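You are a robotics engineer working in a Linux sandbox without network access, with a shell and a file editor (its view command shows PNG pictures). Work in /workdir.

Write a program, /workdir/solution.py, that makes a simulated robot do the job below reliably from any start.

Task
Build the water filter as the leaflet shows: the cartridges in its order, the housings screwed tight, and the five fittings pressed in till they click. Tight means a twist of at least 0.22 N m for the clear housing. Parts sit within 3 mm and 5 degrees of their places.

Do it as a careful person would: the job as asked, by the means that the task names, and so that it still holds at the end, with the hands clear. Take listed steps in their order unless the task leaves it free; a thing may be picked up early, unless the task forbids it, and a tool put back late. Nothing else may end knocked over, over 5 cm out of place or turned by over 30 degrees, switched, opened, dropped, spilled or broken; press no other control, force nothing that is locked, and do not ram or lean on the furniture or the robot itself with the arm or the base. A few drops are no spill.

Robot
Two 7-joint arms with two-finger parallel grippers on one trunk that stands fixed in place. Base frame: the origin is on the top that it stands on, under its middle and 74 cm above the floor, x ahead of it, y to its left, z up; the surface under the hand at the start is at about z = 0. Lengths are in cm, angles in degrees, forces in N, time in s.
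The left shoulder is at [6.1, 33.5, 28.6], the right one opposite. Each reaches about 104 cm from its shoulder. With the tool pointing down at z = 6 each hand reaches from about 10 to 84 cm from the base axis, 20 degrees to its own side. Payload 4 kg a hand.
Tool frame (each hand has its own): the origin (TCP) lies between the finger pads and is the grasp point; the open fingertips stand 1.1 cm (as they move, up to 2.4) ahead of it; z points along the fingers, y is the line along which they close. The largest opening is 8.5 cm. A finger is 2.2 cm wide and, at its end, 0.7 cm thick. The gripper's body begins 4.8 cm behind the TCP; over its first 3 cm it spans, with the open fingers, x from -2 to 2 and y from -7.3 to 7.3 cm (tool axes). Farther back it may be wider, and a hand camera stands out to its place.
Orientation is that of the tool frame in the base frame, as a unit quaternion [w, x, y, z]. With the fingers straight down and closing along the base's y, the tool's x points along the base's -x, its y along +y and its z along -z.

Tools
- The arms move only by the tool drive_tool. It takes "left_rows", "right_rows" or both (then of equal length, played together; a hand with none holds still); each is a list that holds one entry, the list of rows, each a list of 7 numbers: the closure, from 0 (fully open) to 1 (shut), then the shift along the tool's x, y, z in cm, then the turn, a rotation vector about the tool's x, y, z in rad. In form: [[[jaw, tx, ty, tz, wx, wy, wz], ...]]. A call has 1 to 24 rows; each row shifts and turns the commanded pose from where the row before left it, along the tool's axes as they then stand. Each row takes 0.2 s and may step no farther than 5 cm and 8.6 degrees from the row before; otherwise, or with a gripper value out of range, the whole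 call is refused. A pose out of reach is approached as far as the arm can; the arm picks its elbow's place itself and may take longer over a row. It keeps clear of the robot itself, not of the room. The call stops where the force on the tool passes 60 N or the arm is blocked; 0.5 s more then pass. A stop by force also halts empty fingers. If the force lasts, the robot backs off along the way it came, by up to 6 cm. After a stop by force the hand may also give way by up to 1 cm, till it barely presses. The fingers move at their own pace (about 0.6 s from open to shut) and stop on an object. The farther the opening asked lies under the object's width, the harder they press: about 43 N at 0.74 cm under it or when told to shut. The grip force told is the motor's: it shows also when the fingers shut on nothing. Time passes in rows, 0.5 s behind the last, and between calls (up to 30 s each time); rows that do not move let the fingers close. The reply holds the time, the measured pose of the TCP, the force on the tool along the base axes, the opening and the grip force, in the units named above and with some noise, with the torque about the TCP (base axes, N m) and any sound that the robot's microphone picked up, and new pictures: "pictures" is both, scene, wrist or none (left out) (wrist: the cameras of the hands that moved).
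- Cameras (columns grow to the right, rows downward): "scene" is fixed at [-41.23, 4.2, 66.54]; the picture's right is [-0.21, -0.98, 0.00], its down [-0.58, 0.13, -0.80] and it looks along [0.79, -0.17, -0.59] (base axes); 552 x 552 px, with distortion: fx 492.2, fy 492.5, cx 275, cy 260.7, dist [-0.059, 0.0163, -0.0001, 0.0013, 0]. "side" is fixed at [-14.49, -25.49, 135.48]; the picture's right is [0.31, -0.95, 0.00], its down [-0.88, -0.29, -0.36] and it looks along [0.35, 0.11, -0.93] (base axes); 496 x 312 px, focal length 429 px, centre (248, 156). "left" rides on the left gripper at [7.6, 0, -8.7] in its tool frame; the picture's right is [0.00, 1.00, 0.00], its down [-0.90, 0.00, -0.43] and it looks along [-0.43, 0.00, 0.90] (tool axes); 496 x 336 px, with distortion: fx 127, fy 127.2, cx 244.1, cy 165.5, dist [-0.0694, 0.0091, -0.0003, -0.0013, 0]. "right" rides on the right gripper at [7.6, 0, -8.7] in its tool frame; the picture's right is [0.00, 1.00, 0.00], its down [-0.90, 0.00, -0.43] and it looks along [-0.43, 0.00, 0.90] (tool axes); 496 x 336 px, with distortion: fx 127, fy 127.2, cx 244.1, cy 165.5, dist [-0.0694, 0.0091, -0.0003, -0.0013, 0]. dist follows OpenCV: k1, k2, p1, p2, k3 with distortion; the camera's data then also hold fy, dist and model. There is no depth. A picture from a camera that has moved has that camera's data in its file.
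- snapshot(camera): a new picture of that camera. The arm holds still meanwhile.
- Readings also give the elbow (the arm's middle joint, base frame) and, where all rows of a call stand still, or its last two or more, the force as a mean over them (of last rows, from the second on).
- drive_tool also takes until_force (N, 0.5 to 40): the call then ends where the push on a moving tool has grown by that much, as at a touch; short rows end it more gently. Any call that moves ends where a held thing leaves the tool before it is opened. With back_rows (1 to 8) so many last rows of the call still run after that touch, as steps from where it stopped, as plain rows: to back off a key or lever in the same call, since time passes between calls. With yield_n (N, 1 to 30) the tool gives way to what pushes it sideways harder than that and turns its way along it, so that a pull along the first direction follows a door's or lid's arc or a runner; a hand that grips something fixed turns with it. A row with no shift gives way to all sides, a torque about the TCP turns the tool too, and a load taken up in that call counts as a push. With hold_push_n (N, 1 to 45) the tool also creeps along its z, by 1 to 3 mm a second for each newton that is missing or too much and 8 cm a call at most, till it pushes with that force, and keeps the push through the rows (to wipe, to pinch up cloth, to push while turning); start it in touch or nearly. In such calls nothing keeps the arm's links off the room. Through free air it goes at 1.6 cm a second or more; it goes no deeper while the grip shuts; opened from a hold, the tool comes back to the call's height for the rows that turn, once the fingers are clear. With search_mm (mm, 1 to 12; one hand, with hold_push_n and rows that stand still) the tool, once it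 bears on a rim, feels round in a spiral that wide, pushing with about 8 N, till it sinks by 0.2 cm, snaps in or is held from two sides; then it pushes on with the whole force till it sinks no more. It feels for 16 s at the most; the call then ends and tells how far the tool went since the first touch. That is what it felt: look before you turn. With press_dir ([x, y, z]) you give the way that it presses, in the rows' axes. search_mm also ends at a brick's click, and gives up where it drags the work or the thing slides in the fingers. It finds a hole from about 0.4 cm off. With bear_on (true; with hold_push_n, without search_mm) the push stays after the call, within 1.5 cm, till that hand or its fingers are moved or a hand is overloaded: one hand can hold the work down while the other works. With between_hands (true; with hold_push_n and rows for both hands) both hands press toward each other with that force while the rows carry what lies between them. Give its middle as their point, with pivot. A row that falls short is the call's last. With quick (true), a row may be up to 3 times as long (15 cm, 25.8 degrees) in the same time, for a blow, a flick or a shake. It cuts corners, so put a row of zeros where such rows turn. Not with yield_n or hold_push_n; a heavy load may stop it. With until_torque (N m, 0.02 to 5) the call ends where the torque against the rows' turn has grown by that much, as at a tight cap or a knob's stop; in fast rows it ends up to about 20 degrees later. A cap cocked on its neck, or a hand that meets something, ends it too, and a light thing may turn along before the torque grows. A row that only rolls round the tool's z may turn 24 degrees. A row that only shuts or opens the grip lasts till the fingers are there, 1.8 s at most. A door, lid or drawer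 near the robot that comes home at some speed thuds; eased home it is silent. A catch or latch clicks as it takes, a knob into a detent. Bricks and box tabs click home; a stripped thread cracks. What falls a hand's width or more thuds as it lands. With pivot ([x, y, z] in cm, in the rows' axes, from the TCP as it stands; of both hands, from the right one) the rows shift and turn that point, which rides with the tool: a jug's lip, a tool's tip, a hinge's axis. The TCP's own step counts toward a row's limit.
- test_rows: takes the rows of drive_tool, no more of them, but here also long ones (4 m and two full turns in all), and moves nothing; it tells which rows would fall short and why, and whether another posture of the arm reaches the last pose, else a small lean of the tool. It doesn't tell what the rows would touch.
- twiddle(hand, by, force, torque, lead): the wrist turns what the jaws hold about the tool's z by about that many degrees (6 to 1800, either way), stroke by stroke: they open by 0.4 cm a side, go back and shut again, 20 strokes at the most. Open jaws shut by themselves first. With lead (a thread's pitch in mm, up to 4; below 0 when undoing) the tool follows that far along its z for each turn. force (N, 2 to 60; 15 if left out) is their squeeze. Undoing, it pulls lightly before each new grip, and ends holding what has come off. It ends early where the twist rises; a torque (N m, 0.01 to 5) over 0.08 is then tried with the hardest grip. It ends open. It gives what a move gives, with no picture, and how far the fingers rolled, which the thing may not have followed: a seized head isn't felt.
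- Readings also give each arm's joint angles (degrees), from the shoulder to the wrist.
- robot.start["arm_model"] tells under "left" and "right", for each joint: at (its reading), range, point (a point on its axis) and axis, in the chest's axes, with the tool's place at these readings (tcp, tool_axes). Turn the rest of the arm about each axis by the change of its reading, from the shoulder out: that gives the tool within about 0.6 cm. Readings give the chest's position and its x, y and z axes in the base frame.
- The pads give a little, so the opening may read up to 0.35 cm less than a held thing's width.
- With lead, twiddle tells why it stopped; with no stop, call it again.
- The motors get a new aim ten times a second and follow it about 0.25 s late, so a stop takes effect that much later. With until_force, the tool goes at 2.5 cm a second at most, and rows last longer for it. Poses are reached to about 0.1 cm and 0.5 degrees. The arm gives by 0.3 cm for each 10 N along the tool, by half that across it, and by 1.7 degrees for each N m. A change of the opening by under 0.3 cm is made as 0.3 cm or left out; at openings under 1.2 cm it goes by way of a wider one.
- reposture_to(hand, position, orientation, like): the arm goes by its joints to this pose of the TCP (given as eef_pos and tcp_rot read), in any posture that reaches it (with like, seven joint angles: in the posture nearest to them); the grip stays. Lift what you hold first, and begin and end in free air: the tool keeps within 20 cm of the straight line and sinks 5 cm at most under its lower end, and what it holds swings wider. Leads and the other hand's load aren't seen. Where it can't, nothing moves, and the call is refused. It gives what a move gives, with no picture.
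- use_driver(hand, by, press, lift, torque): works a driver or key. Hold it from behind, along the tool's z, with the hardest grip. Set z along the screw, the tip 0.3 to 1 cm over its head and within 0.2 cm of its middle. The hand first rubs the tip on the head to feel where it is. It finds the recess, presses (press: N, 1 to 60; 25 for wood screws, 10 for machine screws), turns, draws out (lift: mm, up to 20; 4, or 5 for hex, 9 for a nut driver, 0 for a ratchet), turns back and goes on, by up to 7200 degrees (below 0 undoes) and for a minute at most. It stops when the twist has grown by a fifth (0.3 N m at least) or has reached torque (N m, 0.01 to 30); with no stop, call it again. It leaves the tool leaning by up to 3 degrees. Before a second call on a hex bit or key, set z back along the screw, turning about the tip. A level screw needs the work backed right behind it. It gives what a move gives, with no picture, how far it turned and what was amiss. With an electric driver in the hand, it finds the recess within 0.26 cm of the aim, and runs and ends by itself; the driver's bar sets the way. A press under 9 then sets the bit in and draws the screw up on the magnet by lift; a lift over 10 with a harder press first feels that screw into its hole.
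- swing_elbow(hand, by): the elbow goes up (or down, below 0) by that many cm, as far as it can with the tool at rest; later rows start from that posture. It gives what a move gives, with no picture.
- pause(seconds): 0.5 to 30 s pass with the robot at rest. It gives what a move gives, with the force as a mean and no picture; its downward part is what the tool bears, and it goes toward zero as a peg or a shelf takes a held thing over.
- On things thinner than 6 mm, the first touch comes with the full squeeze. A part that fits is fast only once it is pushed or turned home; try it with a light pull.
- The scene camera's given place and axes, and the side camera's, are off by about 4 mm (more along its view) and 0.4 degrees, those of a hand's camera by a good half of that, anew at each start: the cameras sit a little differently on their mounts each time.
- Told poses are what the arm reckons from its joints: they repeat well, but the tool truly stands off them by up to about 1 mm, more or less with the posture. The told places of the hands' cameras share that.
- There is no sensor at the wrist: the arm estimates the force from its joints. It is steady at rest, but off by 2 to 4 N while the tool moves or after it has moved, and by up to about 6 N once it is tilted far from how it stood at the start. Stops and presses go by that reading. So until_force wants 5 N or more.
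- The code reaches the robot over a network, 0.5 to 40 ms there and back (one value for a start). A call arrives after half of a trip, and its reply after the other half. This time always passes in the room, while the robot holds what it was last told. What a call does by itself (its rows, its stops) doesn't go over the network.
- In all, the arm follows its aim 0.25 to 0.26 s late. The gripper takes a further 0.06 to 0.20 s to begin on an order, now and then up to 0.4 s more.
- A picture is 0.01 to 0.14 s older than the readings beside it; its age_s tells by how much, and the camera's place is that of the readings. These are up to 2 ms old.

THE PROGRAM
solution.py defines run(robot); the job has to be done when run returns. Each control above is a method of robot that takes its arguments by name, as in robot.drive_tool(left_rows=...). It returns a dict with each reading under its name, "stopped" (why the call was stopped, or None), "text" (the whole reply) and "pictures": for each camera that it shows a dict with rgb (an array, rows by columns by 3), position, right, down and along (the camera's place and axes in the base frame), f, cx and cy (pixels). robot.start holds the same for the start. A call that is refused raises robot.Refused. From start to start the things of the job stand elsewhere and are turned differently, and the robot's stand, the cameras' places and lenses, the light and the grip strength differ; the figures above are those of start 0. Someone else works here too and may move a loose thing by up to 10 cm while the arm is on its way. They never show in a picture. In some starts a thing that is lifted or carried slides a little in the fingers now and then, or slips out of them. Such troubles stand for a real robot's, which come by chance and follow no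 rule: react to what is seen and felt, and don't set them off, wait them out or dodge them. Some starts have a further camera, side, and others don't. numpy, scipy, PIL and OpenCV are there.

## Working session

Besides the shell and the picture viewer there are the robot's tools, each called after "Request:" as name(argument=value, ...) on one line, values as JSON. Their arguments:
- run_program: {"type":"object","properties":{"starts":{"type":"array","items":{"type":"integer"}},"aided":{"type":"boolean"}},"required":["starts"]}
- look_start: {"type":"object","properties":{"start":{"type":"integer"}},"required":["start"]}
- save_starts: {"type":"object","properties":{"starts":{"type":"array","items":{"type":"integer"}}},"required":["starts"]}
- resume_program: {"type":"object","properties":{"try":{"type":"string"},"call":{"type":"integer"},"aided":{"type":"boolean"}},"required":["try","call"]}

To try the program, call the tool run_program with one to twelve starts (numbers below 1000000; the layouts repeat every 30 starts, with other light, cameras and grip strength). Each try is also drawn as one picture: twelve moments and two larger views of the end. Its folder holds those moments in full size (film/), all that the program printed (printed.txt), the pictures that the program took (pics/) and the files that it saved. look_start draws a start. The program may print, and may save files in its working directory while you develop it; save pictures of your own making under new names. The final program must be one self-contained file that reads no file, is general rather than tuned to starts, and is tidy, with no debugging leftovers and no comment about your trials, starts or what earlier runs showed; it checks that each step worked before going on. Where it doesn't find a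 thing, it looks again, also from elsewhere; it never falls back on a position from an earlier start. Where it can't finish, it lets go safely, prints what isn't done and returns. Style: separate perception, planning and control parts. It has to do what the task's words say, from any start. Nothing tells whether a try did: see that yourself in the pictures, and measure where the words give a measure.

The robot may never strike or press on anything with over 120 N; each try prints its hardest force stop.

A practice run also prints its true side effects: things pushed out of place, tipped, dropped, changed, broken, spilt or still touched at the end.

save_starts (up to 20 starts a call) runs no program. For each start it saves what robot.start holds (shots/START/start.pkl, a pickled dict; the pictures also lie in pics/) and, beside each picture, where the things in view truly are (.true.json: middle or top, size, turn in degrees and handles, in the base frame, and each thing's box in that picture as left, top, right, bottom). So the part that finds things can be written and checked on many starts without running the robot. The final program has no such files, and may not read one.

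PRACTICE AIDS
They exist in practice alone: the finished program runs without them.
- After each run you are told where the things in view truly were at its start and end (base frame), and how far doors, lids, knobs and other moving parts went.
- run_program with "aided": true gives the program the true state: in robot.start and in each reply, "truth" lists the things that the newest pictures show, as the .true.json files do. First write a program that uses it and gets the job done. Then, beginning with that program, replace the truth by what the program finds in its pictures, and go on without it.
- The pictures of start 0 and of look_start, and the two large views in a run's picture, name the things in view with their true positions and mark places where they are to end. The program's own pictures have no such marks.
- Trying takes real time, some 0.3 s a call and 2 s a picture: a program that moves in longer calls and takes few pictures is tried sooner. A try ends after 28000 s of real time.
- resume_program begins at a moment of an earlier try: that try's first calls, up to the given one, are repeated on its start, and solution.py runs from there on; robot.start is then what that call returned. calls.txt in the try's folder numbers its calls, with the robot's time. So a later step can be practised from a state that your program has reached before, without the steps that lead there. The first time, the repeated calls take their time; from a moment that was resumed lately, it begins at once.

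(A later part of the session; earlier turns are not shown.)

```bash
cd /workdir/dev; wc -l src/*; cat opts.json; ls /workdir/runs | tail -20
```

```text
   120 src/a_common.py
   248 src/b_models.py
   158 src/c_robot.py
   528 src/d_perception.py
   258 src/e_motion.py
   169 src/f_world.py
   299 src/fg_grips.py
   113 src/g_rig.py
   190 src/h_pilot.py
   212 src/i_scout.py
   480 src/j_builder.py
    32 src/k_run.py
  2807 total
{"rounds":8,"goon":1,"loud":0}
028_start16
028_start17
028_start18
028_start19
028_start20
028_start21
028_start22
028_start23
029_start24
029_start25
029_start26
029_start27
029_start28
029_start29
029_start43
029_start44
029_start45
029_start46
029_start47
029_start49
```

```bash
cd /workdir/dev; cat src/h_pilot.py
```

```text
def other(hand):
    return HANDS[1 - HANDS.index(hand)]


class Pilot:
    """Moves the hands through free room and takes pictures."""

    def __init__(self, rig, world):
        self.rig, self.world = rig, world
        self.held = {hand: None for hand in HANDS}
        self.in_hand = {hand: np.eye(4) for hand in HANDS}
        self.bumps = []

    def solids(self, hand=None):
        """What a hand has to keep clear of, the other arm's column included but not its links."""
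        columns = [Balls(self.rig.arms[h].column, 0.5) for h in HANDS if h != hand]
        unknown = [] if self.world.surveyed or hand is None else [Block(np.eye(4), (-200, -200, 0), (200, 200, 11.5))]
        return self.world.solids(without=self.held.values()) + columns + unknown

    def surroundings(self, hand):
        body = self.rig.body(other(hand))
        links = len(Arm.LINKS)
        return self.solids(hand) + [Balls(body[1:links], 1.5), Balls(body[links:], 1.5)]

    def moving_body(self, hand, opening=None):
        """The hand and its load, in the tool's frame."""
        body = hand_balls(max(self.rig.opening(hand), opening or 0))
        if self.held[hand] is None:
            return body
        skin = apply(self.in_hand[hand], self.held[hand].shape.hull[::2])
        return np.concatenate([body, np.c_[skin, np.zeros(len(skin))]])

    def plan(self, hand, goals, costs, tails=None, opening=None):
        rig = self.rig
        return find_path(rig.arms[hand], self.surroundings(hand), rig.joints(hand), rig.tool(hand),
                         self.moving_body(hand, opening), goals, costs, tails)

    def follow(self, hand, path, opening=None):
        """Plays a path, in shorter stretches near the walls. Leaves off where the elbow goes another way."""
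        arm, poses = self.rig.arms[hand], path.poses
        while len(poses) > 1:
            joints = [self.rig.joints(hand)]
            for target in poses[1:]:
                joints.append(arm.follow(joints[-1], target)[0])
            joints = np.array(joints)
            if poses is not path.poses and (arm.spare(joints).min() < DEG or
                                            link_gap(arm, self.surroundings(hand), joints).min() < 0):
                return
            room = gaps(self.world.walls(), arm.link_balls(joints), 40.0, bench=False).min(1)
            rows = max(3, np.argmin(np.r_[room > 1.5 * np.arange(len(room)) - 3, False]) - 1)
            reply = self.rig.drive(hand, poses[:rows + 1], opening)
            self.dbg = getattr(self, "dbg", []) + [(hand, poses[:rows + 1], joints[:rows + 1], self.rig.joints(hand), self.rig.joints(other(hand)))]  #DBG
            if reply["stopped"]:
                self.bumps.append(self.rig.tool(hand)[:3, 3])
                raise Trouble(f"the {hand} arm was stopped on its way: {reply['stopped']}")
            poses = poses[rows:]

    def go(self, hand, goals, costs, tails=None, opening=None):
        """Takes the hand to the best of the goals and tells which that is."""
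        rig, arm = self.rig, self.rig.arms[hand]

        def onward(q, tool):
            return find_path(arm, self.solids(hand), q, tool, self.moving_body(hand, opening), goals, costs, tails)

        wanted = arm.link_balls(arm.solve(goals[:3], np.zeros(len(goals[:3]))))[:, 2:]
        self.make_room(other(hand), np.concatenate([*wanted, *moved(goals[:3], PALM)]), 5.0)
        if abs(arm.swivel(rig.joints(hand))) > 25 * DEG:
            self.raise_elbow(hand)
        remedies = [self.clear_way, self.raise_elbow, self.clear_way, self.detour, self.clear_way, self.reposture,
                    self.detour, self.clear_way, self.reposture, self.clear_way]
        untried, fussy = iter(remedies), True
        for _ in range(len(remedies) + 3):
            path = self.plan(hand, goals, costs, tails, opening)
            if path is not None and fussy and turned_over(path.joints[-1]) > 0.5:
                fussy = False
                self.reposture(hand, goals[path.goal], onward)
            elif path is not None:
                self.follow(hand, path, opening)
                if rig.miss(hand, goals[path.goal]) < 0.8:
                    return path.goal
            elif not any(remedy(hand, goals[0], onward) for remedy in untried):
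                break
        arm.dead_ends.append(arm.wrist(goals))
        raise NoWay(f"the {hand} hand finds no way")

    def clear_way(self, hand, goal, onward):
        """Moves the other arm away from the path that this one would take if it were alone."""
        path = onward(self.rig.joints(hand), self.rig.tool(hand))
        if path is None:
            return False
        swept = self.rig.arms[hand].body(path.joints[::2], FULL_OPENING)
        return self.make_room(other(hand), np.concatenate(swept[:, np.r_[2:len(Arm.LINKS), -18:0]]), 6.0)

    def make_room(self, hand, wanted, enough):
        """Moves an idle arm away from the balls that the other one is going to fill. Tells whether it did."""
        arm, reach = self.rig.arms[hand], 18.0
        claim = [Balls(wanted)]
        now = gaps(claim, self.rig.body(hand)[2:], reach, bench=False).min()
        if now > enough:
            return False
        tools = resting_poses(arm)
        bodies = arm.body(arm.solve(tools, np.zeros(len(tools))), FULL_OPENING)[:, 2:]
        room = gaps(claim, bodies, reach, bench=False).min(1)
        costs = 0.8 * (reach - room) + 6 * np.maximum(enough + 2 - room, 0)
        return self.go_best(hand, tools, np.where(room > now + 1, costs, np.inf))

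    def go_best(self, hand, tools, costs):
        """Goes to a good one of these poses, if there is a plain path. Tells whether it did."""
        order, costs = pick_goals(self.rig.arms[hand], self.surroundings(hand), self.rig.tool(hand),
                                  self.moving_body(hand), tools, costs, len(tools))
        for first in range(0, len(order), 20):
            path = self.plan(hand, tools[order[first:first + 20]], costs[first:first + 20])
            if path is not None:
                self.follow(hand, path)
                return True
        return False

    def way_points(self, hand, goal):
        """Free poses from which a goal might be reached, high ones near it first."""
        arm = self.rig.arms[hand]
        height, inward, yaw = grid((17, 26), (0, 9, 18), np.arange(4) * np.pi / 2)
        homeward = unit((arm.shoulder - goal[:3, 3]) * [1, 1, 0])
        near = goal[:3, 3] * [1, 1, 0] + np.outer(height, EZ) + np.outer(inward, homeward)
        tools = np.concatenate([pose(near, tool_rotation(yaw + yaw_and_tilt(goal)[0])), resting_poses(arm)])
        order, _ = pick_goals(arm, self.solids(hand), goal, self.moving_body(hand), tools, np.zeros(len(tools)), 60)
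        return tools[order]

    def detour(self, hand, goal, onward):
        """Goes to a pose from which there is a path to the goal, or else just backs away."""
        rig, arm = self.rig, self.rig.arms[hand]
        for tool in self.way_points(hand, goal)[::4]:
            path = find_path(arm, self.solids(hand), rig.joints(hand), rig.tool(hand), self.moving_body(hand),
                             tool[None], np.zeros(1))
            if path is not None and onward(path.joints[-1], tool) is not None:
                self.clear_way(hand, tool, lambda *_: path)
                if self.go_best(hand, tool[None], np.zeros(1)):
                    return True
        tools = resting_poses(arm)
        return self.go_best(hand, tools, np.where(norm((tools - rig.tool(hand))[:, :3, 3]) > 10, 0, np.inf))

    def raise_elbow(self, hand, *_):
        arm, q = self.rig.arms[hand], self.rig.joints(hand)
        swept = arm.solve(np.tile(self.rig.tool(hand), (8, 1, 1)), np.linspace(arm.swivel(q), 0, 8))
        room = link_gap(arm, self.surroundings(hand), swept)
        rise = np.diff(arm.link_balls(swept[[0, -1]])[:, 5, 2])[0]
        worthwhile = rise > 1.0 and room.min() > min(1.0, room[0] - 0.1)
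        if worthwhile:
            self.rig.call("swing_elbow", hand=hand, by=float(rise))
        return worthwhile

    def reposture(self, hand, goal, onward):
        """Unwinds the arm's joints in free air, into a posture from which there is a plain path to the goal."""
        rig, arm = self.rig, self.rig.arms[hand]
        tools = np.repeat(self.way_points(hand, goal), 3, 0)
        fresh = arm.solve(tools, np.resize([0, -25 * DEG, 25 * DEG], len(tools)))
        costs = np.abs(fresh - rig.joints(hand)).max(1) + strain(arm, fresh) + 0.02 * np.arange(len(tools))
        solids, body, tries = self.surroundings(hand), self.moving_body(hand), 0
        for i in np.argsort(costs):
            swept = np.linspace(rig.joints(hand), fresh[i], 40)
            room = np.minimum(link_gap(arm, solids, swept), gaps(solids, moved(arm.forward(swept), body)).min(1))
            if (room > np.minimum(2.5, room[0] - 0.1 + 0.3 * np.arange(len(room)))).all() and tries < 15:
                tries += 1
                path = onward(arm.follow(fresh[i], tools[i])[0], tools[i])
                if path is not None and turned_over(path.joints[-1]) < 0.5:
                    return rig.turn_joints(hand, fresh[i])
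        return False

    def look(self, target, distance, hands=HANDS, earlier=(), yaw=None, opening=None):
        """Brings a hand's camera to a point and takes a picture."""
        tools, costs = looking_poses(self.solids(), target, distance, earlier, yaw)
        offers = []
        for hand in hands:
            order, each = pick_goals(self.rig.arms[hand], self.solids(hand), self.rig.tool(hand),
                                     self.moving_body(hand, opening), tools, costs)
            if len(order):
                trip = 0.03 * norm(self.rig.tool(hand)[:3, 3] - target)
                offers.append((each.min() + trip, hand, tools[order], each))
        if not offers:
            raise NoWay("no camera can be brought there")
        _, hand, goals, each = min(offers, key=lambda offer: offer[0])
        self.go(hand, goals, each, opening=opening)
        return self.view(hand)

    def view(self, hand):
        thing = self.held[hand]
        load = None if thing is None else moved(self.held_pose(hand), BULKS[thing.kind].balls())
        return self.rig.view(hand, load=load)

    def held_pose(self, hand):
        return self.rig.tool(hand) @ self.in_hand[hand]
```

```bash
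cd /workdir/dev; cat src/j_builder.py
```

```text
class Builder:
    """Takes the parts to their seats, makes them fast and checks them."""

    ROUNDS = 12
    TOUCH, MOST_PUSH, TIGHT = 7.0, 52.0, 0.42

    def __init__(self, rig, pilot, scout, world):
        self.rig, self.pilot, self.scout, self.world = rig, pilot, scout, world
        self.current, self.widths, self.clicks_before, self.pressed_along = None, {}, 0, np.zeros(3)

    def install(self, seat):
        """Works on one seat till its part is fast. After a mishap it clears up and goes on from what it finds."""
        for arm in self.rig.arms.values():
            arm.dead_ends.clear()
        for _ in range(self.ROUNDS):
            try:
                self.clear_up()
                if seat.thing is None:
                    self.bring(seat)
                if seat.thing is not None:
                    self.fasten(seat)
                    seat.done = True
                    return
            except (Trouble, ValueError, IndexError) as trouble:
                print(f"{seat.name}: {trouble}")
                self.current = self.current if not isinstance(trouble, NoWay) else None
                isinstance(trouble, Trouble) or print(__import__("traceback").format_exc()[-500:])  #DBG

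    def clear_up(self):
        """Frees the hands: what they still hold is put down on the bench, and what they lost is looked for."""
        rig, pilot = self.rig, self.pilot
        for hand, thing in pilot.held.items():
            if thing is not None and self.holding(hand):
                rig.shift(hand, stance_of(self.world, replace(thing, at=pilot.held_pose(hand))).rise * EZ)
                try:
                    self.put_aside(hand)
                except NoWay as trouble:
                    print(f"the {thing.kind} stays in the hand: {trouble}")
            elif thing is not None:
                thing.at, pilot.held[hand] = pilot.held_pose(hand), None
                pilot.bumps.clear()
                rig.shift(hand, 5 * EZ)
                self.scout.look_for(thing)
        while pilot.bumps:
            self.scout.look_around(pilot.bumps.pop())

    def finish(self):
        """Leaves nothing in the hands: what finds no better place is lowered where it is."""
        try:
            self.clear_up()
        finally:
            for hand in HANDS:
                if self.pilot.held[hand] is not None:
                    self.rig.shift(hand, (0.2 - self.rig.tip_height(hand)) * EZ, step=0.4, until_force=self.TOUCH)
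                    self.let_go(hand, self.widths[hand])

    def holding(self, hand):
        return abs(self.rig.opening(hand) - self.widths[hand]) < min(0.5, 0.6 * self.widths[hand])

    # ---- taking a part

    def choose(self, seat):
        """The loose part that is easiest to bring to the seat; one that is already under way comes first."""
        world = self.world
        if not world.loose(seat.kind):
            self.scout.survey()
        things = [self.current] if self.current in world.loose(seat.kind) else world.loose(seat.kind)
        for direct_only in (True, False):
            offers = [(plan_move(self.rig.arms, world, thing, seat, direct_only), thing) for thing in things]
            offers = [offer for offer in offers if offer[0]]
            if offers:
                move, self.current = min(offers, key=lambda offer: offer[0].costs[0])
                return self.current, move
        self.current = None
        for thing in things:
            self.scout.locate(thing, least=2)
        raise Trouble("no grip is free" if things else "it can't be found")

    def bring(self, seat):
        """Takes a part to its seat, or to a stop-over on the way there."""
        if not any(self.pilot.held.values()):
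            thing, move = self.choose(seat)
            move = self.take(thing, seat, move)
            if move.stopover:
                return self.put_down(move.hand, [move.stopover])
        self.insert(max(HANDS, key=lambda hand: self.pilot.held[hand] is not None), seat)

    def take(self, thing, seat, move):
        """Measures a part from close by and grips it. Gives the move as it stands after these looks."""
        rig, pilot = self.rig, self.pilot
        thing.eyes.append(apply(way_out(thing.at @ move.tools[0], move.widths[0]), CAMERA_AT))
        views, doubted = self.scout.locate(thing, (move.hand,), opening=move.openings[0]), False
        for _ in range(4):
            move, planned = plan_move(rig.arms, self.world, thing, seat), thing.at
            if move is None:
                raise Trouble("no grip is free")
            tools = planned @ move.tools
            tails = np.stack([tools, shifted(tools, stance_of(self.world, thing).rise * EZ)], 1)
            k = self.come_before(move.hand, tools, move.costs, move.widths, move.openings, tails)
            views = views[-2:] + [pilot.view(move.hand)]
            if not (self.scout.measure(thing, views) and self.scout.still_there(thing, views[-1]) or doubted):
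                views, doubted = self.scout.locate(thing, least=2), True
                continue
            if thing.kind != "tap" and (thing.kind not in FACES or lean(planned) > 10 * DEG):
                thing.at = thing.at @ spun(heading((inverse(thing.at) @ planned)[:3, 0]))
            if norm(apply(thing.at, thing.shape.hull) - apply(planned, thing.shape.hull)).max() < 0.5:
                LOG(f"    take {thing.kind} {move.hand} cost {move.costs[k]:.1f} pitch {np.degrees(np.arccos(-move.tools[k][2, 2])):.0f} width {move.widths[k]} open {move.openings[k]:.1f} via {move.stopover and move.stopover.at[:3, 3]}")  #DBG
                self.close_in(move.hand, thing.at @ move.tools[k])
                if thing.kind == "seal":
                    rig.shift(move.hand, 0.4 * rig.tool(move.hand)[:3, 2], step=0.1, until_force=5)
                self.grasp(move.hand, thing, move.tools[k], move.widths[k])
                self.lift(move.hand, stance_of(self.world, thing).rise)
                return move
        raise Trouble("the part's place stays unsure")

    def come_before(self, hand, tools, costs, widths, openings, tails):
        """Brings the open hand before the best of these tool poses and tells which that is."""
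        k = self.pilot.go(hand, way_out(tools, widths), costs, tails, openings[0])
        if abs(self.rig.opening(hand) - openings[k]) > 0.15:
            self.rig.grip(hand, openings[k])
        return k

    def close_in(self, hand, goal):
        """Moves along the fingers to the goal; backs out if they meet something on the way."""
        rig, start = self.rig, self.rig.tool(hand)
        depth = (goal - start)[:3, 3] @ goal[:3, 2]
        rig.line(hand, goal @ pose((0.3 - depth) * EZ))
        for short, step in ((1.2, 0.5), (0.0, 0.25)):
            if rig.line(hand, goal @ pose(-short * EZ), step=step, until_force=self.TOUCH + 1)["stopped"]:
                break
        if norm((rig.tool(hand) - goal)[:3, 3]) > 0.3:
            rig.line(hand, start)
            raise Trouble("the fingers met something")

    def grasp(self, hand, thing, grip, width):
        """Closes the fingers. The pads set the part square between them; the rest is as it was measured."""
        rig = self.rig
        self.widths[hand] = width
        rig.grip(hand, 0.0)
        LOG(f"    grasp width {rig.opening(hand):.2f} of {width:.2f} error {(inverse(thing.at @ grip) @ rig.tool(hand))[:3, 3]} force {rig.force(hand)} grip {rig.state[hand + '_grip_force']}")  #DBG
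        if not self.holding(hand):
            self.let_go(hand, width)
            raise Trouble("the grip missed")
        offset = inverse(rig.tool(hand)) @ thing.at @ grip
        squared = pose(offset[:3, 3] * [1, 0, 1], about(EY, to_rotvec(offset[:3, :3])[1]))
        self.pilot.held[hand], self.pilot.in_hand[hand] = thing, squared @ inverse(grip)
        thing.built = False

    def lift(self, hand, height):
        reply = self.rig.shift(hand, height * EZ, step=1.2)
        if reply["stopped"] or not self.holding(hand):
            raise Trouble("the part slipped as it was lifted")

    def let_go(self, hand, width, opening=None):
        """Opens the fingers and draws them back. What they held stays where it is."""
        rig, thing = self.rig, self.pilot.held[hand]
        if thing is not None:
            thing.at, self.pilot.held[hand] = self.pilot.held_pose(hand), None
        rig.grip(hand, opening or width + 1.0)
        rig.line(hand, way_out(rig.tool(hand), width), step=1.5)

    # ---- setting a part down

    def carry(self, hand, stance):
        """Takes the held part to just over a stance, turned about its axis as suits the arm."""
        rig, width = self.rig, self.widths[hand]
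        spins = np.arange(30) * 12 * DEG
        tools = np.tile(spun(spins) @ inverse(self.pilot.in_hand[hand]), (2, 1, 1, 1))
        grips = Grips(tools, np.outer([0, 5], np.ones(30)), np.full(2, width), width + np.array([1.6, 0.8]))
        solids = self.pilot.solids(hand)
        for raised in (0, 0.15, 0.3, 0.55, 1.0):
            higher = replace(stance, at=shifted(stance.at, raised * EZ), tilt=np.pi)
            costs = stance_costs(rig.arms[hand], solids, grips, higher)
            if np.isfinite(costs).any():
                break
        costs = costs + facing_cost(stance.faces, spins)
        order = np.argsort(costs.min(0))[:min(16, np.isfinite(costs.min(0)).sum())]
        if not len(order):
            raise NoWay("the hand has no room there")
        tools = stance.at @ tools[0, order]
        k = self.pilot.go(hand, shifted(tools, stance.rise * EZ), costs.min(0)[order], tools[:, None])
        return grips.openings[costs[:, order[k]].argmin()]

    def sink(self, hand, height, floor, step=0.2, aside=np.zeros(3)):
        """Lowers the held part's origin to a height, as far as the fingertips allow. Tells whether it touched."""
        drop = min(self.pilot.held_pose(hand)[2, 3] - height, self.rig.tip_height(hand) - floor)
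        if drop < 0.03:
            return False
        stopped = self.rig.shift(hand, aside - drop * EZ, step=step, until_force=self.TOUCH)["stopped"]
        if not self.holding(hand):
            raise Trouble("the part slipped out")
        return bool(stopped)

    def put_down(self, hand, stances):
        """Sets the held part on the bench in the first of these stances that the arm can get to."""
        thing = self.pilot.held[hand]
        for stance in stances:
            try:
                opening = self.carry(hand, stance)
            except NoWay:
                continue
            self.check_grip(hand, self.pilot.view(hand))
            self.rig.line(hand, self.squared_up(hand, shifted(stance.at, 3.0 * EZ)))
            low = apply(stance.at, thing.shape.hull)[:, 2].min()
            if not self.sink(hand, stance.at[2, 3] + 0.6, stance.floor, 0.5):
                self.sink(hand, stance.at[2, 3] - low - 0.3, stance.floor)
            self.let_go(hand, self.widths[hand], opening)
            thing.at = shifted(thing.at, -apply(thing.at, thing.shape.hull)[:, 2].min() * EZ)
            return
        raise NoWay("there is no place to put it down")

    def put_aside(self, hand):
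        thing = replace(self.pilot.held[hand], at=self.pilot.held_pose(hand))
        self.put_down(hand, (stance for rest in rests_on_the_way(thing.kind) for stance in
                             stopovers(self.world, self.pilot.solids(), [self.rig.arms[hand]], thing, rest, 6)))

    def squared_up(self, hand, at):
        """The tool's pose that puts the held part's origin and axis on those of a pose, with the least turn."""
        now = self.pilot.held_pose(hand)
        return pose(at[:3, 3], swing(now[:3, 2], at[:3, 2]) @ now[:3, :3]) @ inverse(self.pilot.in_hand[hand])

    def check_grip(self, hand, view):
        """Finds in the hand's own picture whether the part has slid or swung between the pads."""
        pilot, tool, shape = self.pilot, self.rig.tool(hand), self.pilot.held[hand].shape
        pads = apply(tool, (tip_reach(self.widths[hand]) - 0.6) * EZ)
        at = pilot.held_pose(hand)
        sideways = 0.2 * (pilot.held[hand].kind == "knob")
        same, support = fit(shape, at, [view], [0, sideways, 0, 0, 0, 0], tool[:3, :3], pads, (2, 1.5))
        slid, better = same, support
        for reaches in ((2.5, 1.5), (7, 4, 2.5, 1.5)):
            found, met = fit(shape, same, [view], [0.15, 0, 0.6, 0, 0.15, 0], tool[:3, :3], pads, reaches)
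            slid, better = (found, met) if met > 1.35 * better + 0.05 else (slid, better)
        change = inverse(tool @ pose(apply(inverse(tool), pads))) @ slid @ inverse(at) @ tool @ pose(apply(inverse(tool), pads))  #DBG
        LOG(f"    in hand {support:.2f} free {better:.2f} change {change[:3, 3]} pitch {np.degrees(to_rotvec(change[:3, :3])[1]):.1f} width {self.rig.opening(hand)}")  #DBG
        pilot.in_hand[hand] = inverse(tool) @ slid

    def insert(self, hand, seat):
        """Measures the seat, lines the held part up over it and lowers it in."""
        rig, pilot, scout, world = self.rig, self.pilot, self.scout, self.world
        thing, fitting = pilot.held[hand], FITS[seat.kind]
        self.clicks_before, self.pressed_along = rig.clicks, np.zeros(3)
        for _ in range(3):
            views = scout.pair(world.pose_of(seat, fitting.entry)[:3, 3], 16, (hand,))
            self.check_grip(hand, views[-1])
            scout.track_manifold(views)
            opening = self.carry(hand, seat_stance(world, seat))
            views.append(pilot.view(hand))
            self.check_grip(hand, views[-1])
            if scout.track_manifold(views[-1:]) < 0.6:
                break
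        scout.track_manifold(views)
        self.thread_on(hand, seat, scout.mouth(seat, views))
        seat.thing, thing.built, thing.at = thing, True, pilot.held_pose(hand)
        if seat.kind != "housing":
            self.let_go(hand, self.widths[hand], opening)

    def thread_on(self, hand, seat, mouth):
        """Lowers the held part through its seat's mouth to where it is let go."""
        rig, fitting, foot = self.rig, FITS[seat.kind], lambda: self.pilot.held_pose(hand)[:3, 3]
        bottom = fitting.home + 0.3 if seat.kind in PORTS else fitting.release - 0.3
        rig.line(hand, self.squared_up(hand, pose(mouth + (fitting.entry + 1.4) * EZ)))
        for height in (fitting.entry + 0.9, fitting.entry + 0.4):
            self.sink(hand, height, fitting.fingers, 0.5, (mouth - foot()) * [1, 1, 0])
        LOG(f"    lined up {(foot() - mouth)} lean {np.degrees(lean(self.pilot.held_pose(hand))):.1f}")  #DBG
        aside = (mouth - foot()) * [1, 1, 0]
        for tries_left in (3, 2, 1, 0):
            touched = self.sink(hand, max(fitting.entry - 0.8, bottom), fitting.fingers, 0.15, aside)
            LOG(f"    entered {touched} {(foot() - mouth)} force {rig.force(hand)}")  #DBG
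            held_up = touched or rig.tip_height(hand) > fitting.fingers + 0.2
            if not held_up or foot()[2] < max(fitting.entry - 0.45, fitting.release + 0.2):
                break
            if not tries_left:
                raise Trouble("it doesn't find the way onto its seat")
            self.feel_for_mouth(hand, seat, mouth)
            aside = np.zeros(3)
        if seat.kind not in PORTS:
            aside = (self.world.pose_of(seat, 0.0)[:3, 3] - mouth) * (fitting.mouth is TUBE_END)
            self.sink(hand, fitting.release + 0.6, fitting.fingers, 0.45, aside)
        touched = self.sink(hand, bottom, fitting.fingers)
        LOG(f"    down {foot() - self.world.pose_of(seat, 0.0)[:3, 3]} force {rig.force(hand)} tips {rig.tip_height(hand):.2f}")  #DBG
        if foot()[2] > (min(fitting.release + 0.8, fitting.drop) if touched else fitting.drop):
            raise Trouble("it doesn't go down onto its seat")

    def feel_for_mouth(self, hand, seat, mouth):
        """The part bears on a rim. It feels round for the way in, but hops on a tube, which would sway along."""
        rig, foot = self.rig, lambda: self.pilot.held_pose(hand)[:3, 3]
        if FITS[seat.kind].mouth is not TUBE_END:
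            rig.stand(hand, 3, hold_push_n=10, search_mm=4, press_dir=(-rig.tool(hand)[2, :3]).tolist())
            if norm((foot() - mouth)[:2]) > 0.6:
                raise Trouble("it has slid off its seat")
            return
        chances, drift, level = Chances(mouth), np.zeros(3), foot()[2]
        chances.rule_out(foot())
        rig.shift(hand, 0.7 * EZ)
        origin, aim = shifted(rig.tool(hand), -foot()), foot()
        for _ in range(25):
            here, there = aim * [1, 1, 0], chances.likeliest() - drift
            hop = [aim] + [place + (level + height) * EZ for place, height in (
                (here, 0.45), (here, 0.45), (there, 0.45), (there, 0.2), (there, 0.0), (there, -0.15), (there, -0.3))]
            stopped, aim = rig.drive(hand, shifted(origin, np.array(hop)))["stopped"], hop[-1]
            LOG(f"    hop {_} aim {(there - mouth)[:2]} landed {(foot() - mouth)} force {rig.force(hand)[2]}")  #DBG
            if stopped or not self.holding(hand):
                raise Trouble("the part slipped on the tube's end")
            if foot()[2] < level - 0.15:
                return
            chances.rule_out(foot())
            drift += 0.3 * ((foot() - there) * [1, 1, 0] - drift)
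            level = foot()[2]

    # ---- making a part fast

    def fasten(self, seat):
        if seat.kind == "housing":
            self.screw(seat)
        elif seat.kind in PORTS:
            self.click_in(seat)
        elif seat.kind != "seal" or not any(self.press(seat) and self.scout.sits(seat) for _ in range(4)):
            self.inspect(seat)

    def inspect(self, seat, views=()):
        """Checks in pictures that the part is on its seat. If it isn't, it counts as loose again."""
        thing, axis = seat.thing, self.world.pose_of(seat, 0.0)[:2, 3]
        seated, seen = self.scout.confirm(seat, list(views))
        if seated:
            return
        if seen and norm(thing.at[:2, 3] - axis) < 0.8 and not plan_move(self.rig.arms, self.world, thing, seat):
            raise Trouble("it sits askew")
        seat.thing, thing.built = None, False
        if not seen:
            self.scout.look_for(thing)
        raise Trouble("it isn't on its seat")

    def click_in(self, seat):
        """Turns a fitting as the leaflet shows and presses it till it clicks."""
        if seat.kind in FACES:
            self.face(seat)
        if self.rig.clicks == self.clicks_before:
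            self.press(seat)
        self.inspect(seat)
        if self.rig.clicks == self.clicks_before:
            raise Trouble("no click was heard")

    def reach_for(self, thing, grips, stances, extra=0.0):
        """Brings a hand round a part, or onto it, in a grip that suits all these stances of the part."""
        offers = []
        for hand in HANDS:
            solids = self.world.solids(without=[thing]) + [Balls(self.rig.arms[other(hand)].column, 0.5)]
            costs = extra + np.max([stance_costs(self.rig.arms[hand], solids, grips, stance) for stance in stances], 0)
            trip = 0.03 * norm(self.rig.tool(hand)[:3, 3] - thing.centre)
            offers.append((costs.min(initial=np.inf) + trip, hand, costs))
        least, hand, costs = min(offers, key=lambda offer: offer[0])
        if not np.isfinite(least):
            raise NoWay("no hand has room there")
        g, a = np.unravel_index(np.argsort(costs, None)[:min(20, np.isfinite(costs).sum())], costs.shape)
        tails = np.stack([stance.at @ grips.tools[g, a] for stance in stances], 1)
        k = self.come_before(hand, tails[:, 0], costs[g, a], grips.widths[g], grips.openings[g], tails)
        self.close_in(hand, tails[k, 0])
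        return hand, grips.tools[g[k], a[k]], grips.widths[g[k]]

    def face(self, seat):
        """Turns a fitting that stands loose in its port till it faces as the leaflet shows."""
        rig, world, thing, faces, fitting = self.rig, self.world, seat.thing, FACES[seat.kind], FITS[seat.kind]
        for _ in range(6):
            views = self.scout.pair(apply(thing.at, min(thing.shape.hull[:, 2].max(), 8.0) * EZ), 14)
            self.inspect(seat, views)
            thing.at = facing(seat.kind, thing.at, views)
            angle = -wrap(faces * world.spin_of(thing)) / faces
            LOG(f"    face {seat.kind} off by {np.degrees(angle):.1f}")  #DBG
            if abs(angle) < 1.8 * DEG or rig.clicks > self.clicks_before:
                return
            start = Stance(world.pose_of(seat, fitting.home + 0.15) @ spun(world.spin_of(thing)), fitting.fingers, 0.0)
            grips = shortlist(grips_of(seat.kind), start, start)
            for share in (1, 0.6, 0.35, 0.2):
                stances = [replace(start, at=start.at @ spun(a))
                           for a in np.linspace(0, share * angle, 2 + int(abs(share * angle) / (25 * DEG)))]
                try:
                    hand, grip, width = self.reach_for(thing, grips, stances)
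                except NoWay:
                    continue
                self.grasp(hand, replace(thing, at=start.at), grip, width)
                turn = start.at @ spun(np.linspace(0, share * angle, 12)) @ inverse(start.at)
                rig.drive(hand, resample(turn @ rig.tool(hand)))
                thing.at = self.pilot.held_pose(hand)
                self.let_go(hand, width)
                break

    def press(self, seat):
        """Pushes a part home with the fingertips, harder step by step. Tells whether it got there."""
        rig, thing, fitting, ring = self.rig, seat.thing, FITS[seat.kind], seat.kind == "seal"
        grips = presses_of(seat.kind)
        spin = spun(self.world.spin_of(thing))
        above, home = (self.world.pose_of(seat, z) @ spin for z in (fitting.release + 0.6, fitting.home))
        again = 12 * np.abs((home @ grips.tools)[..., :3, 1] @ self.pressed_along)
        stances = [Stance(at, 0.0, 0.0) for at in (above, shifted(above if ring else home, 0.3 * EZ))]
        hand, grip, width = self.reach_for(thing, grips, stances, again)
        start, goal = rig.tool(hand), home @ grip
        self.pressed_along = start[:3, 1]
        rig.line(hand, shifted(goal, -0.3 * EZ), step=0.2, until_force=self.TOUCH)
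        idle, most = rig.force(hand)[2], 36.0 if ring else self.MOST_PUSH
        for step in range(14):
            push, off = rig.force(hand)[2] - idle, (rig.tool(hand) - goal)[:3, 3]
            LOG(f"    press push {push:.0f} off {off} w {rig.opening(hand)} clicks {rig.clicks - self.clicks_before}")  #DBG
            spread = rig.opening(hand) - width
            arrived = off[2] < 0.12 and push > 10 and spread < 0.3 if ring else rig.clicks > self.clicks_before
            if arrived or push > most - 3 or off[2] < -0.45 or spread > 0.55:
                break
            down, along = min(7 if ring else 11, most - push) * -EZ, rig.tool(hand)[:3, 2]
            aim = shifted(rig.tool(hand), 0.02 * (down + (down @ along) * along) - 0.7 * off * [1, 1, 0])
            wiggle = ring * (push > 10) * (-1) ** (step // 2) * 7 * DEG
            if rig.line(hand, turned(aim, about(EZ, wiggle), home[:3, 3]))["stopped"]:
                break
        rig.shift(hand, (0.04 * rig.force(hand)[2] + 0.2) * EZ)
        if ring:
            rig.grip(hand, width + 1.6)
        rig.shift(hand, max((start - rig.tool(hand))[2, 3], 0.3) * EZ)
        rig.line(hand, way_out(start, width), step=1.5)
        return arrived

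    def screw(self, seat):
        """Runs a housing down its thread and tightens it. One that doesn't get down is unscrewed and taken off."""
        rig, pilot, thing, fitting = self.rig, self.pilot, seat.thing, FITS[seat.kind]
        hand = next((hand for hand in HANDS if pilot.held[hand] is thing), None)
        if hand is None:
            stance = Stance(self.world.pose_of(seat, thing.at[2, 3]), fitting.fingers, 0.0, DEG)
            hand, _, self.widths[hand] = self.reach_for(thing, shortlist(grips_of("housing"), stance, stance), [stance])
        width, pilot.held[hand] = self.widths[hand], None
        for _ in range(3):
            stopped = rig.call("twiddle", hand=hand, by=1200, force=25, torque=0.15, lead=3)["stopped"]
            if stopped:
                break
        tight = bool(stopped) and rig.opening(hand) > width and self.tighten(hand, width)
        if rig.opening(hand) < width / 2:
            seat.thing, thing.built, pilot.held[hand] = None, False, thing
            raise Trouble("it has left the fingers")
        rig.grip(hand, width + 0.8)
        thing.at = self.world.pose_of(seat, self.feel_level(hand, fitting.home + LID_TOP) - LID_TOP)
        high = thing.at[2, 3] > fitting.home + 0.35
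        LOG(f"    housing tight {tight} foot {thing.at[2, 3]:.2f}")  #DBG
        if high and (tight or not stopped):
            rig.call("twiddle", hand=hand, by=-1300, force=45, lead=-3)
            rig.grip(hand, 0.0)
            if self.holding(hand):
                seat.thing, thing.built, pilot.held[hand] = None, False, thing
                pilot.in_hand[hand] = inverse(rig.tool(hand)) @ self.world.pose_of(seat, rig.tip_height(hand) - 9.8)
                raise Trouble("it doesn't run down its thread")
        self.let_go(hand, width)
        if high or not tight:
            raise Trouble("it isn't down and tight")

    def feel_level(self, hand, expected):
        """Lowers the fingertips till they touch, and lifts them again. Gives the height of the touch."""
        rig = self.rig
        rig.shift(hand, (expected - 0.6 - rig.tip_height(hand)) * EZ, step=0.12, until_force=self.TOUCH)
        level = rig.tip_height(hand)
        rig.shift(hand, 0.6 * EZ)
        return level

    def tighten(self, hand, width):
        """Turns in small steps till the twist is well over what counts as tight; a push keeps the manifold still."""
        rig, arm = self.rig, self.rig.arms[hand]

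        def roll(angle):
            rig.drive(hand, spun(np.linspace(0, angle, int(abs(angle) / ROW_ROLL) + 2)))
            return rig.twist(hand)

        for _ in range(4):
            spare = arm.limits[6, 1] - rig.joints(hand)[6] * np.sign(arm.axes[6].sum())
            roll(min(spare - 80 * DEG, 0) - 20 * DEG)
            idle, twists = np.mean([roll(4 * DEG) for _ in range(5)]), [0.0, 0.0]
            rig.grip(hand, 0.0)
            if not self.holding(hand):
                break
            rig.shift(hand, -1.0 * EZ)
            while len(twists) < 14 and np.mean(twists[-3:]) < self.TIGHT:
                twists.append(roll(4 * DEG) - idle)
            LOG(f"    twists {np.array(twists[2:])} idle {idle:.2f} force {rig.force(hand)}")  #DBG
            rig.shift(hand, 1.0 * EZ, opening=width + 1.5)
            if np.mean(twists[-3:]) > 0.7 * self.TIGHT:
                return True
        return False
```

```bash
cd /workdir/dev; cat src/i_scout.py src/k_run.py
```

```text
class Scout:
    """Finds and measures things, taking the cameras to where they are needed."""

    SURVEY_SPOTS = ((44, 20), (44, -15), (15, -20), (12, 20), (-14, -20), (-16, 20), (-43, -15), (-43, 20))

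    def __init__(self, rig, pilot, world):
        self.rig, self.pilot, self.world = rig, pilot, world

    def glance(self, target, distance, hands=HANDS, **wishes):
        """One view in a list, or none if no camera gets there."""
        try:
            return [self.pilot.look(target, distance, hands, **wishes)]
        except NoWay:
            return []

    def pair(self, target, distance, hands=HANDS):
        """Views of a point from two sides."""
        views = [self.pilot.look(target, distance, hands)]
        return views + self.glance(target, distance, hands, earlier=[views[0].eye])

    def calibrate_cameras(self):
        """Shows the manifold to each hand's camera from four sides, which tells how that sits on its mount."""
        rig, world, views = self.rig, self.world, []
        spots = box_points(BENCH_LOW, BENCH_HIGH - [0, 20], 2.5)
        rig.bench = apply(world.room, np.c_[spots, np.zeros(len(spots))])
        line = apply(world.manifold, np.linspace((-13, -1, 3.5), (13, -1, 3.5), 14))
        for hand in HANDS:
            target = line[np.abs(norm((line - rig.arms[hand].shoulder)[:, :2]) - 44).argmin()]
            yaws = yaw_and_tilt(rig.tool(hand))[0] + np.copysign(np.arange(4) * np.pi / 2, rig.joints(hand)[6])
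            for yaw in yaws:
                views += self.glance(target, 22, (hand,), yaw=yaw)
        self.track_manifold(views[-2:])
        at = fit(MANIFOLD, world.manifold, views, [1, 1, 0, 0, 0, 0.05], reaches=(6, 4))[0]
        world.manifold = calibrate(MANIFOLD, at, views, rig.mounts)
        return views

    def survey(self, views=()):
        """Looks over the whole bench for the leaflet, the racks and the parts that aren't known."""
        world, views = self.world, list(views)
        for spot in self.SURVEY_SPOTS:
            views += self.glance(apply(world.room, (*spot, 0.0)), 28)
        if not world.surveyed:
            world.leaflet = find_leaflet(views, world.leaflet)
        self.take_stock(views, world.surveyed)
        world.surveyed = True

    def look_around(self, centre, radius=14.0):
        """Takes stock again where something has been moved or has fallen."""
        target = centre * [1, 1, 0] + 2 * EZ
        views = self.glance(target, 24)
        views += self.glance(target, 24, earlier=[view.eye for view in views])
        if views:
            self.take_stock(views, True, centre, radius)

    def look_for(self, thing):
        """Looks for a part round its last place, and then all over the bench."""
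        self.world.things.remove(thing)
        missing = self.world.missing(thing.kind)
        self.look_around(thing.centre)
        if self.world.missing(thing.kind) >= missing:
            self.survey()

    def take_stock(self, views, anywhere, centre=None, radius=None):
        """Brings the world up to date from the views. While parts are missing it adds views of doubtful spots."""
        world, visited = self.world, []
        if world.surveyed:
            self.track_manifold(views)
        plan = world.plan_of(views, centre, radius)
        world.racks = find_racks(plan, world.open_bench(plan), world.racks if world.surveyed else {})
        for thing in world.loose():
            near = best_views(views, thing.centre, 3)
            if near and near[0].scale(thing.centre) > 3.5 and settle(thing.kind, thing.at, near)[1] < 0.6 * SURE:
                world.things.remove(thing)
        for _ in range(8 if centre is None else 2):
            doubtful = world.take_stock(plan)
            doubtful = world.take_stock(plan, True) if anywhere else doubtful
            if not any(map(world.missing, KIT)):
                break
            coverage = cv2.blur(plan.coverage(), (7, 7))
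            poor = plan.peaks(np.where(world.in_reach(plan, self.rig.arms), 1 / (1 + coverage), 0), 9, 12, 0)
            targets = [thing.centre for thing in doubtful[:3]] + [plan.points[cell].astype(float) for cell in poor]
            for target in targets:
                if all(norm(target - earlier) > 4 for earlier in visited):
                    visited.append(target)
                    views = views + self.glance(target, 20)
                    break
            plan = world.plan_of(views, centre, radius)
        for thing in doubtful if anywhere else ():
            near = best_views(views, thing.centre, 3)
            if near and world.missing(thing.kind):
                thing.at, score = tumble(thing.kind, thing.at, near, 1.5)
                LOG(f"    tumble {thing.kind} {score:.2f} at {thing.centre} lean {np.degrees(lean(thing.at)):.0f}")  #DBG
                if score > 1.5 * SURE and world.has_room_for(thing):
                    world.things.append(thing)

    def read_leaflet(self):
        """The order of the cartridges from the gauge's end."""
        target, readings, eyes = apply(self.world.leaflet @ LEAFLET_LEAN, CARTRIDGE_DRAWINGS[1]), [], []
        for distance in (18, 18, 24, 14):
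            for view in self.glance(target, distance, earlier=eyes[-1:]):
                eyes.append(view.eye)
                readings.append(read_cartridges(view, self.world.leaflet))
                if readings[-1][1] > 0.25:
                    return readings[-1][0]
        order, clearness = max(readings, key=lambda reading: reading[1], default=(None, 0))
        if clearness < 0.1:
            raise Trouble("the leaflet can't be read")
        return order

    def track_manifold(self, views):
        """Follows the manifold, which stands loose. Tells how far it has gone."""
        world, shape = self.world, self.world.assembly()
        at, support = fit(shape, world.manifold, views, [0.5, 0.5, 0, 0, 0, 0.02], reaches=(5, 3, 1.5))
        LOG(f"    manifold support {support:.2f} moved {apply(inverse(world.manifold), at[:3, 3])[:2]} {np.degrees(heading((inverse(world.manifold) @ at)[:3, 0])):.2f}")  #DBG
        if support < 0.18:
            guess = find_manifold(views + [self.rig.view("scene")])[0]
            found, better = fit(shape, guess, views, [1, 1, 0, 0, 0, 0.05], reaches=(7, 4, 3, 1.5))
            at = found if better > 1.5 * support + 0.05 else at if support > 0.1 else world.manifold
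        gone = norm(apply(at, shape.a) - apply(world.manifold, shape.a)).max()
        world.move_manifold(at)
        return gone

    def mouth(self, seat, views):
        """The point, at the bench's level, over which a part has to be lowered to meet its seat."""
        world, shape = self.world, FITS[seat.kind].mouth
        at = world.pose_of(seat, 0.0)
        if shape is TUBE_END:
            tubes = [thing for thing in world.things if thing.built and thing.kind == "tube"]
            tube = min(tubes, key=lambda thing: norm(thing.centre - at[:3, 3]))
            at[:2, 3] = apply(tube.at, (0, 0, TUBE_TOP - PLATE_TOP))[:2]
        if shape is not None:
            found, support = fit(shape, at, views, [0.4, 0.4, 0, 0, 0, 0], reaches=(4, 2.5, 1.5))
            LOG(f"    mouth support {support:.2f} off axis {apply(inverse(world.pose_of(seat, 0.0)), found[:3, 3])[:2]} singles", *[(lambda f: f"{(f[0] - found)[:2, 3]}{f[1]:.2f}")(fit(shape, found, [v], [0.4, 0.4, 0, 0, 0, 0], reaches=(2, 1.5))) for v in views])  #DBG
            if support < 0.12:
                raise Trouble("its seat can't be made out")
            at = found
        return at[:3, 3]

    def measure(self, thing, views):
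        """Finds a part's pose round its last place, at rest or leaning. Tells whether it was made out."""
        world, kind = self.world, thing.kind
        plan = world.plan_of(views, thing.centre, 3.0)
        near = norm((plan.points - thing.centre)[..., :2]) < 3.0
        floors = [(z, cells & near, rests) for z, cells, rests in world.floors(plan, kind, [thing])]
        at, score = settle(kind, thing.at, views)
        finds = [(at, 1.1 * score)] + search(kind, plan, floors, 2)
        at, score = best_of(finds)
        if len(views) > 1:
            if kind == "tap" or abs(np.sin(2 * lean(at))) > 0.1:
                at = match(kind, at, views, [0.3, 0.3, 0.2, 0.08, 0.08, 0.08], (3, 2, 1.5))[0]
            free, better = best_of(leaning(kind, guess, views) for guess, _ in finds[:5])
            LOG(f"    leaning {better:.2f} lean {np.degrees(lean(free)):.0f} {'TAKEN' * bool(better > 1.35 * score + 0.05)}")  #DBG
            at, score = (free, better) if better > 1.35 * score + 0.05 else (at, score)
        LOG(f"    locate {kind} score {score:.2f} newest {match(kind, at, views[-1:], np.zeros(6), (1.5,))[1]:.2f} lean {np.degrees(lean(at)):.0f} at {apply(at, thing.shape.middle)} moved {apply(at, thing.shape.middle) - thing.centre}")  #DBG
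        if score > SURE:
            thing.at = facing(kind, at, views)
        return score > SURE

    def locate(self, thing, hands=HANDS, least=1, **wishes):
        """Looks at a part from ever new sides till it is made out. If it isn't, it is looked for and the step ends."""
        views = []
        for _ in range(3):
            views += self.glance(thing.centre, 16, hands, earlier=thing.eyes[-3:], **wishes)
            thing.eyes += [view.eye for view in views[-1:]]
            if len(views) >= least and self.measure(thing, views):
                return views
        if views:
            self.look_for(thing)
            raise Trouble("the part is no longer where it was")
        return views

    def still_there(self, thing, view):
        return match(thing.kind, thing.at, [view], np.zeros(6), (1.5,))[1] > 0.4 * SURE

    def on_seat(self, seat, views):
        """The pose in which the part would sit on its seat, and how well the pictures agree."""
        kind, sway = seat.kind, 0.05 * (seat.kind in ("tube", "tap"))
        self.track_manifold(views)
        home, shape = self.world.pose_of(seat, FITS[kind].home), SEATED.get(kind, seat.thing.shape)
        slack = [0.02 if sway else 0.3] * 2 + [0, sway, sway, 0.2 * (kind == "tap")]
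        at, score = scored(shape, home @ spun(self.world.spin_of(seat.thing)), views, slack, pivot=home[:3, 3])
        if PORT_LOOKS.get(kind) == MARKS[kind]:
            bore = Shape([drum(PORT_TOP - 0.05, PORT_TOP, 0.35, PORT_LOOKS[kind])])
            LOG(f"    bore covered {likeness(bore, self.world.pose_of(seat, 0.0), views):.2f}")  #DBG
            score *= ramp(likeness(bore, self.world.pose_of(seat, 0.0), views), 0.5, 0.8)
        LOG(f"    inspect {kind} score {score:.2f} off {(at - home)[:3, 3]} lean {np.degrees(lean(at)):.1f}")  #DBG
        return at, score * (norm((at - home)[:3, 3]) < 0.4)

    def sits(self, seat, views=None):
        """Whether the pictures, or else one new picture, clearly show the part on its seat."""
        thing, home = seat.thing, self.world.pose_of(seat, FITS[seat.kind].home)
        at, score = self.on_seat(seat, views or [self.pilot.look(apply(home, thing.shape.middle), 17)])
        sure = score > (1.5 if seat.kind == "seal" else 1.0) * SURE
        thing.at = at if sure else thing.at
        return sure

    def confirm(self, seat, views):
        """Whether the part is on its seat, and whether it is seen at all. In doubt other poses are weighed too."""
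        thing, home = seat.thing, self.world.pose_of(seat, FITS[seat.kind].home)
        target = apply(home, thing.shape.middle)
        views = views or [self.pilot.look(target, 17)]
        for _ in range(2):
            if self.sits(seat, views):
                return True, True
            views = views + self.glance(target, 15, earlier=[view.eye for view in views])
        at, score = self.on_seat(seat, views)
        other_pose, other_score = tumble(seat.kind, at, views)
        apart = cdist(apply(at, thing.shape.hull), apply(other_pose, thing.shape.hull)).min(1).max()
        LOG(f"    confirm {score:.2f} against {other_score:.2f} apart {apart:.2f} at {(inverse(home) @ other_pose)[:3, 3]} lean {np.degrees(lean(other_pose)):.0f}")  #DBG
        seated = score > 0.1 and (apart < 0.65 or other_score < 1.3 * score + 0.05)
        thing.at = at if seated else other_pose
        return seated, seated or other_score > SURE
def first_look(rig):
    """The manifold's pose, from the pictures of the start or else from new ones with the hands raised."""
    views = [rig.view(camera, picture) for camera, picture in rig.robot.start["pictures"].items()]
    for _ in range(3):
        at, score = find_manifold(views)
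        LOG(f"manifold score {score:.2f}")  #DBG
        if score > 0.35:
            return at
        for hand in HANDS:
            rig.line(hand, turned(shifted(rig.tool(hand), 5 * EZ), about(EZ, -0.8), rig.tool(hand)[:3, 3]))
        views = [rig.view(camera) for camera in rig.robot.start["pictures"]]
    raise Trouble("the manifold can't be found")


def run(robot):
    rig, seats = Rig(robot), []
    try:
        world = World(first_look(rig))
        pilot = Pilot(rig, world)
        scout = Scout(rig, pilot, world)
        builder = Builder(rig, pilot, scout, world)
        scout.survey(scout.calibrate_cameras())
        seats = seats_in_order(scout.read_leaflet())
        for seat in seats:
            builder.install(seat)
            if seat.thing is None and seat.kind not in PORTS:
                break
        builder.finish()
    except Trouble as trouble:
        print(f"Stopped: {trouble}.")
    undone = [seat.name for seat in seats if not seat.done] if seats else ["the whole filter"]
    print(f"Not done: {', '.join(undone)}." if undone else "The filter is built.")
```

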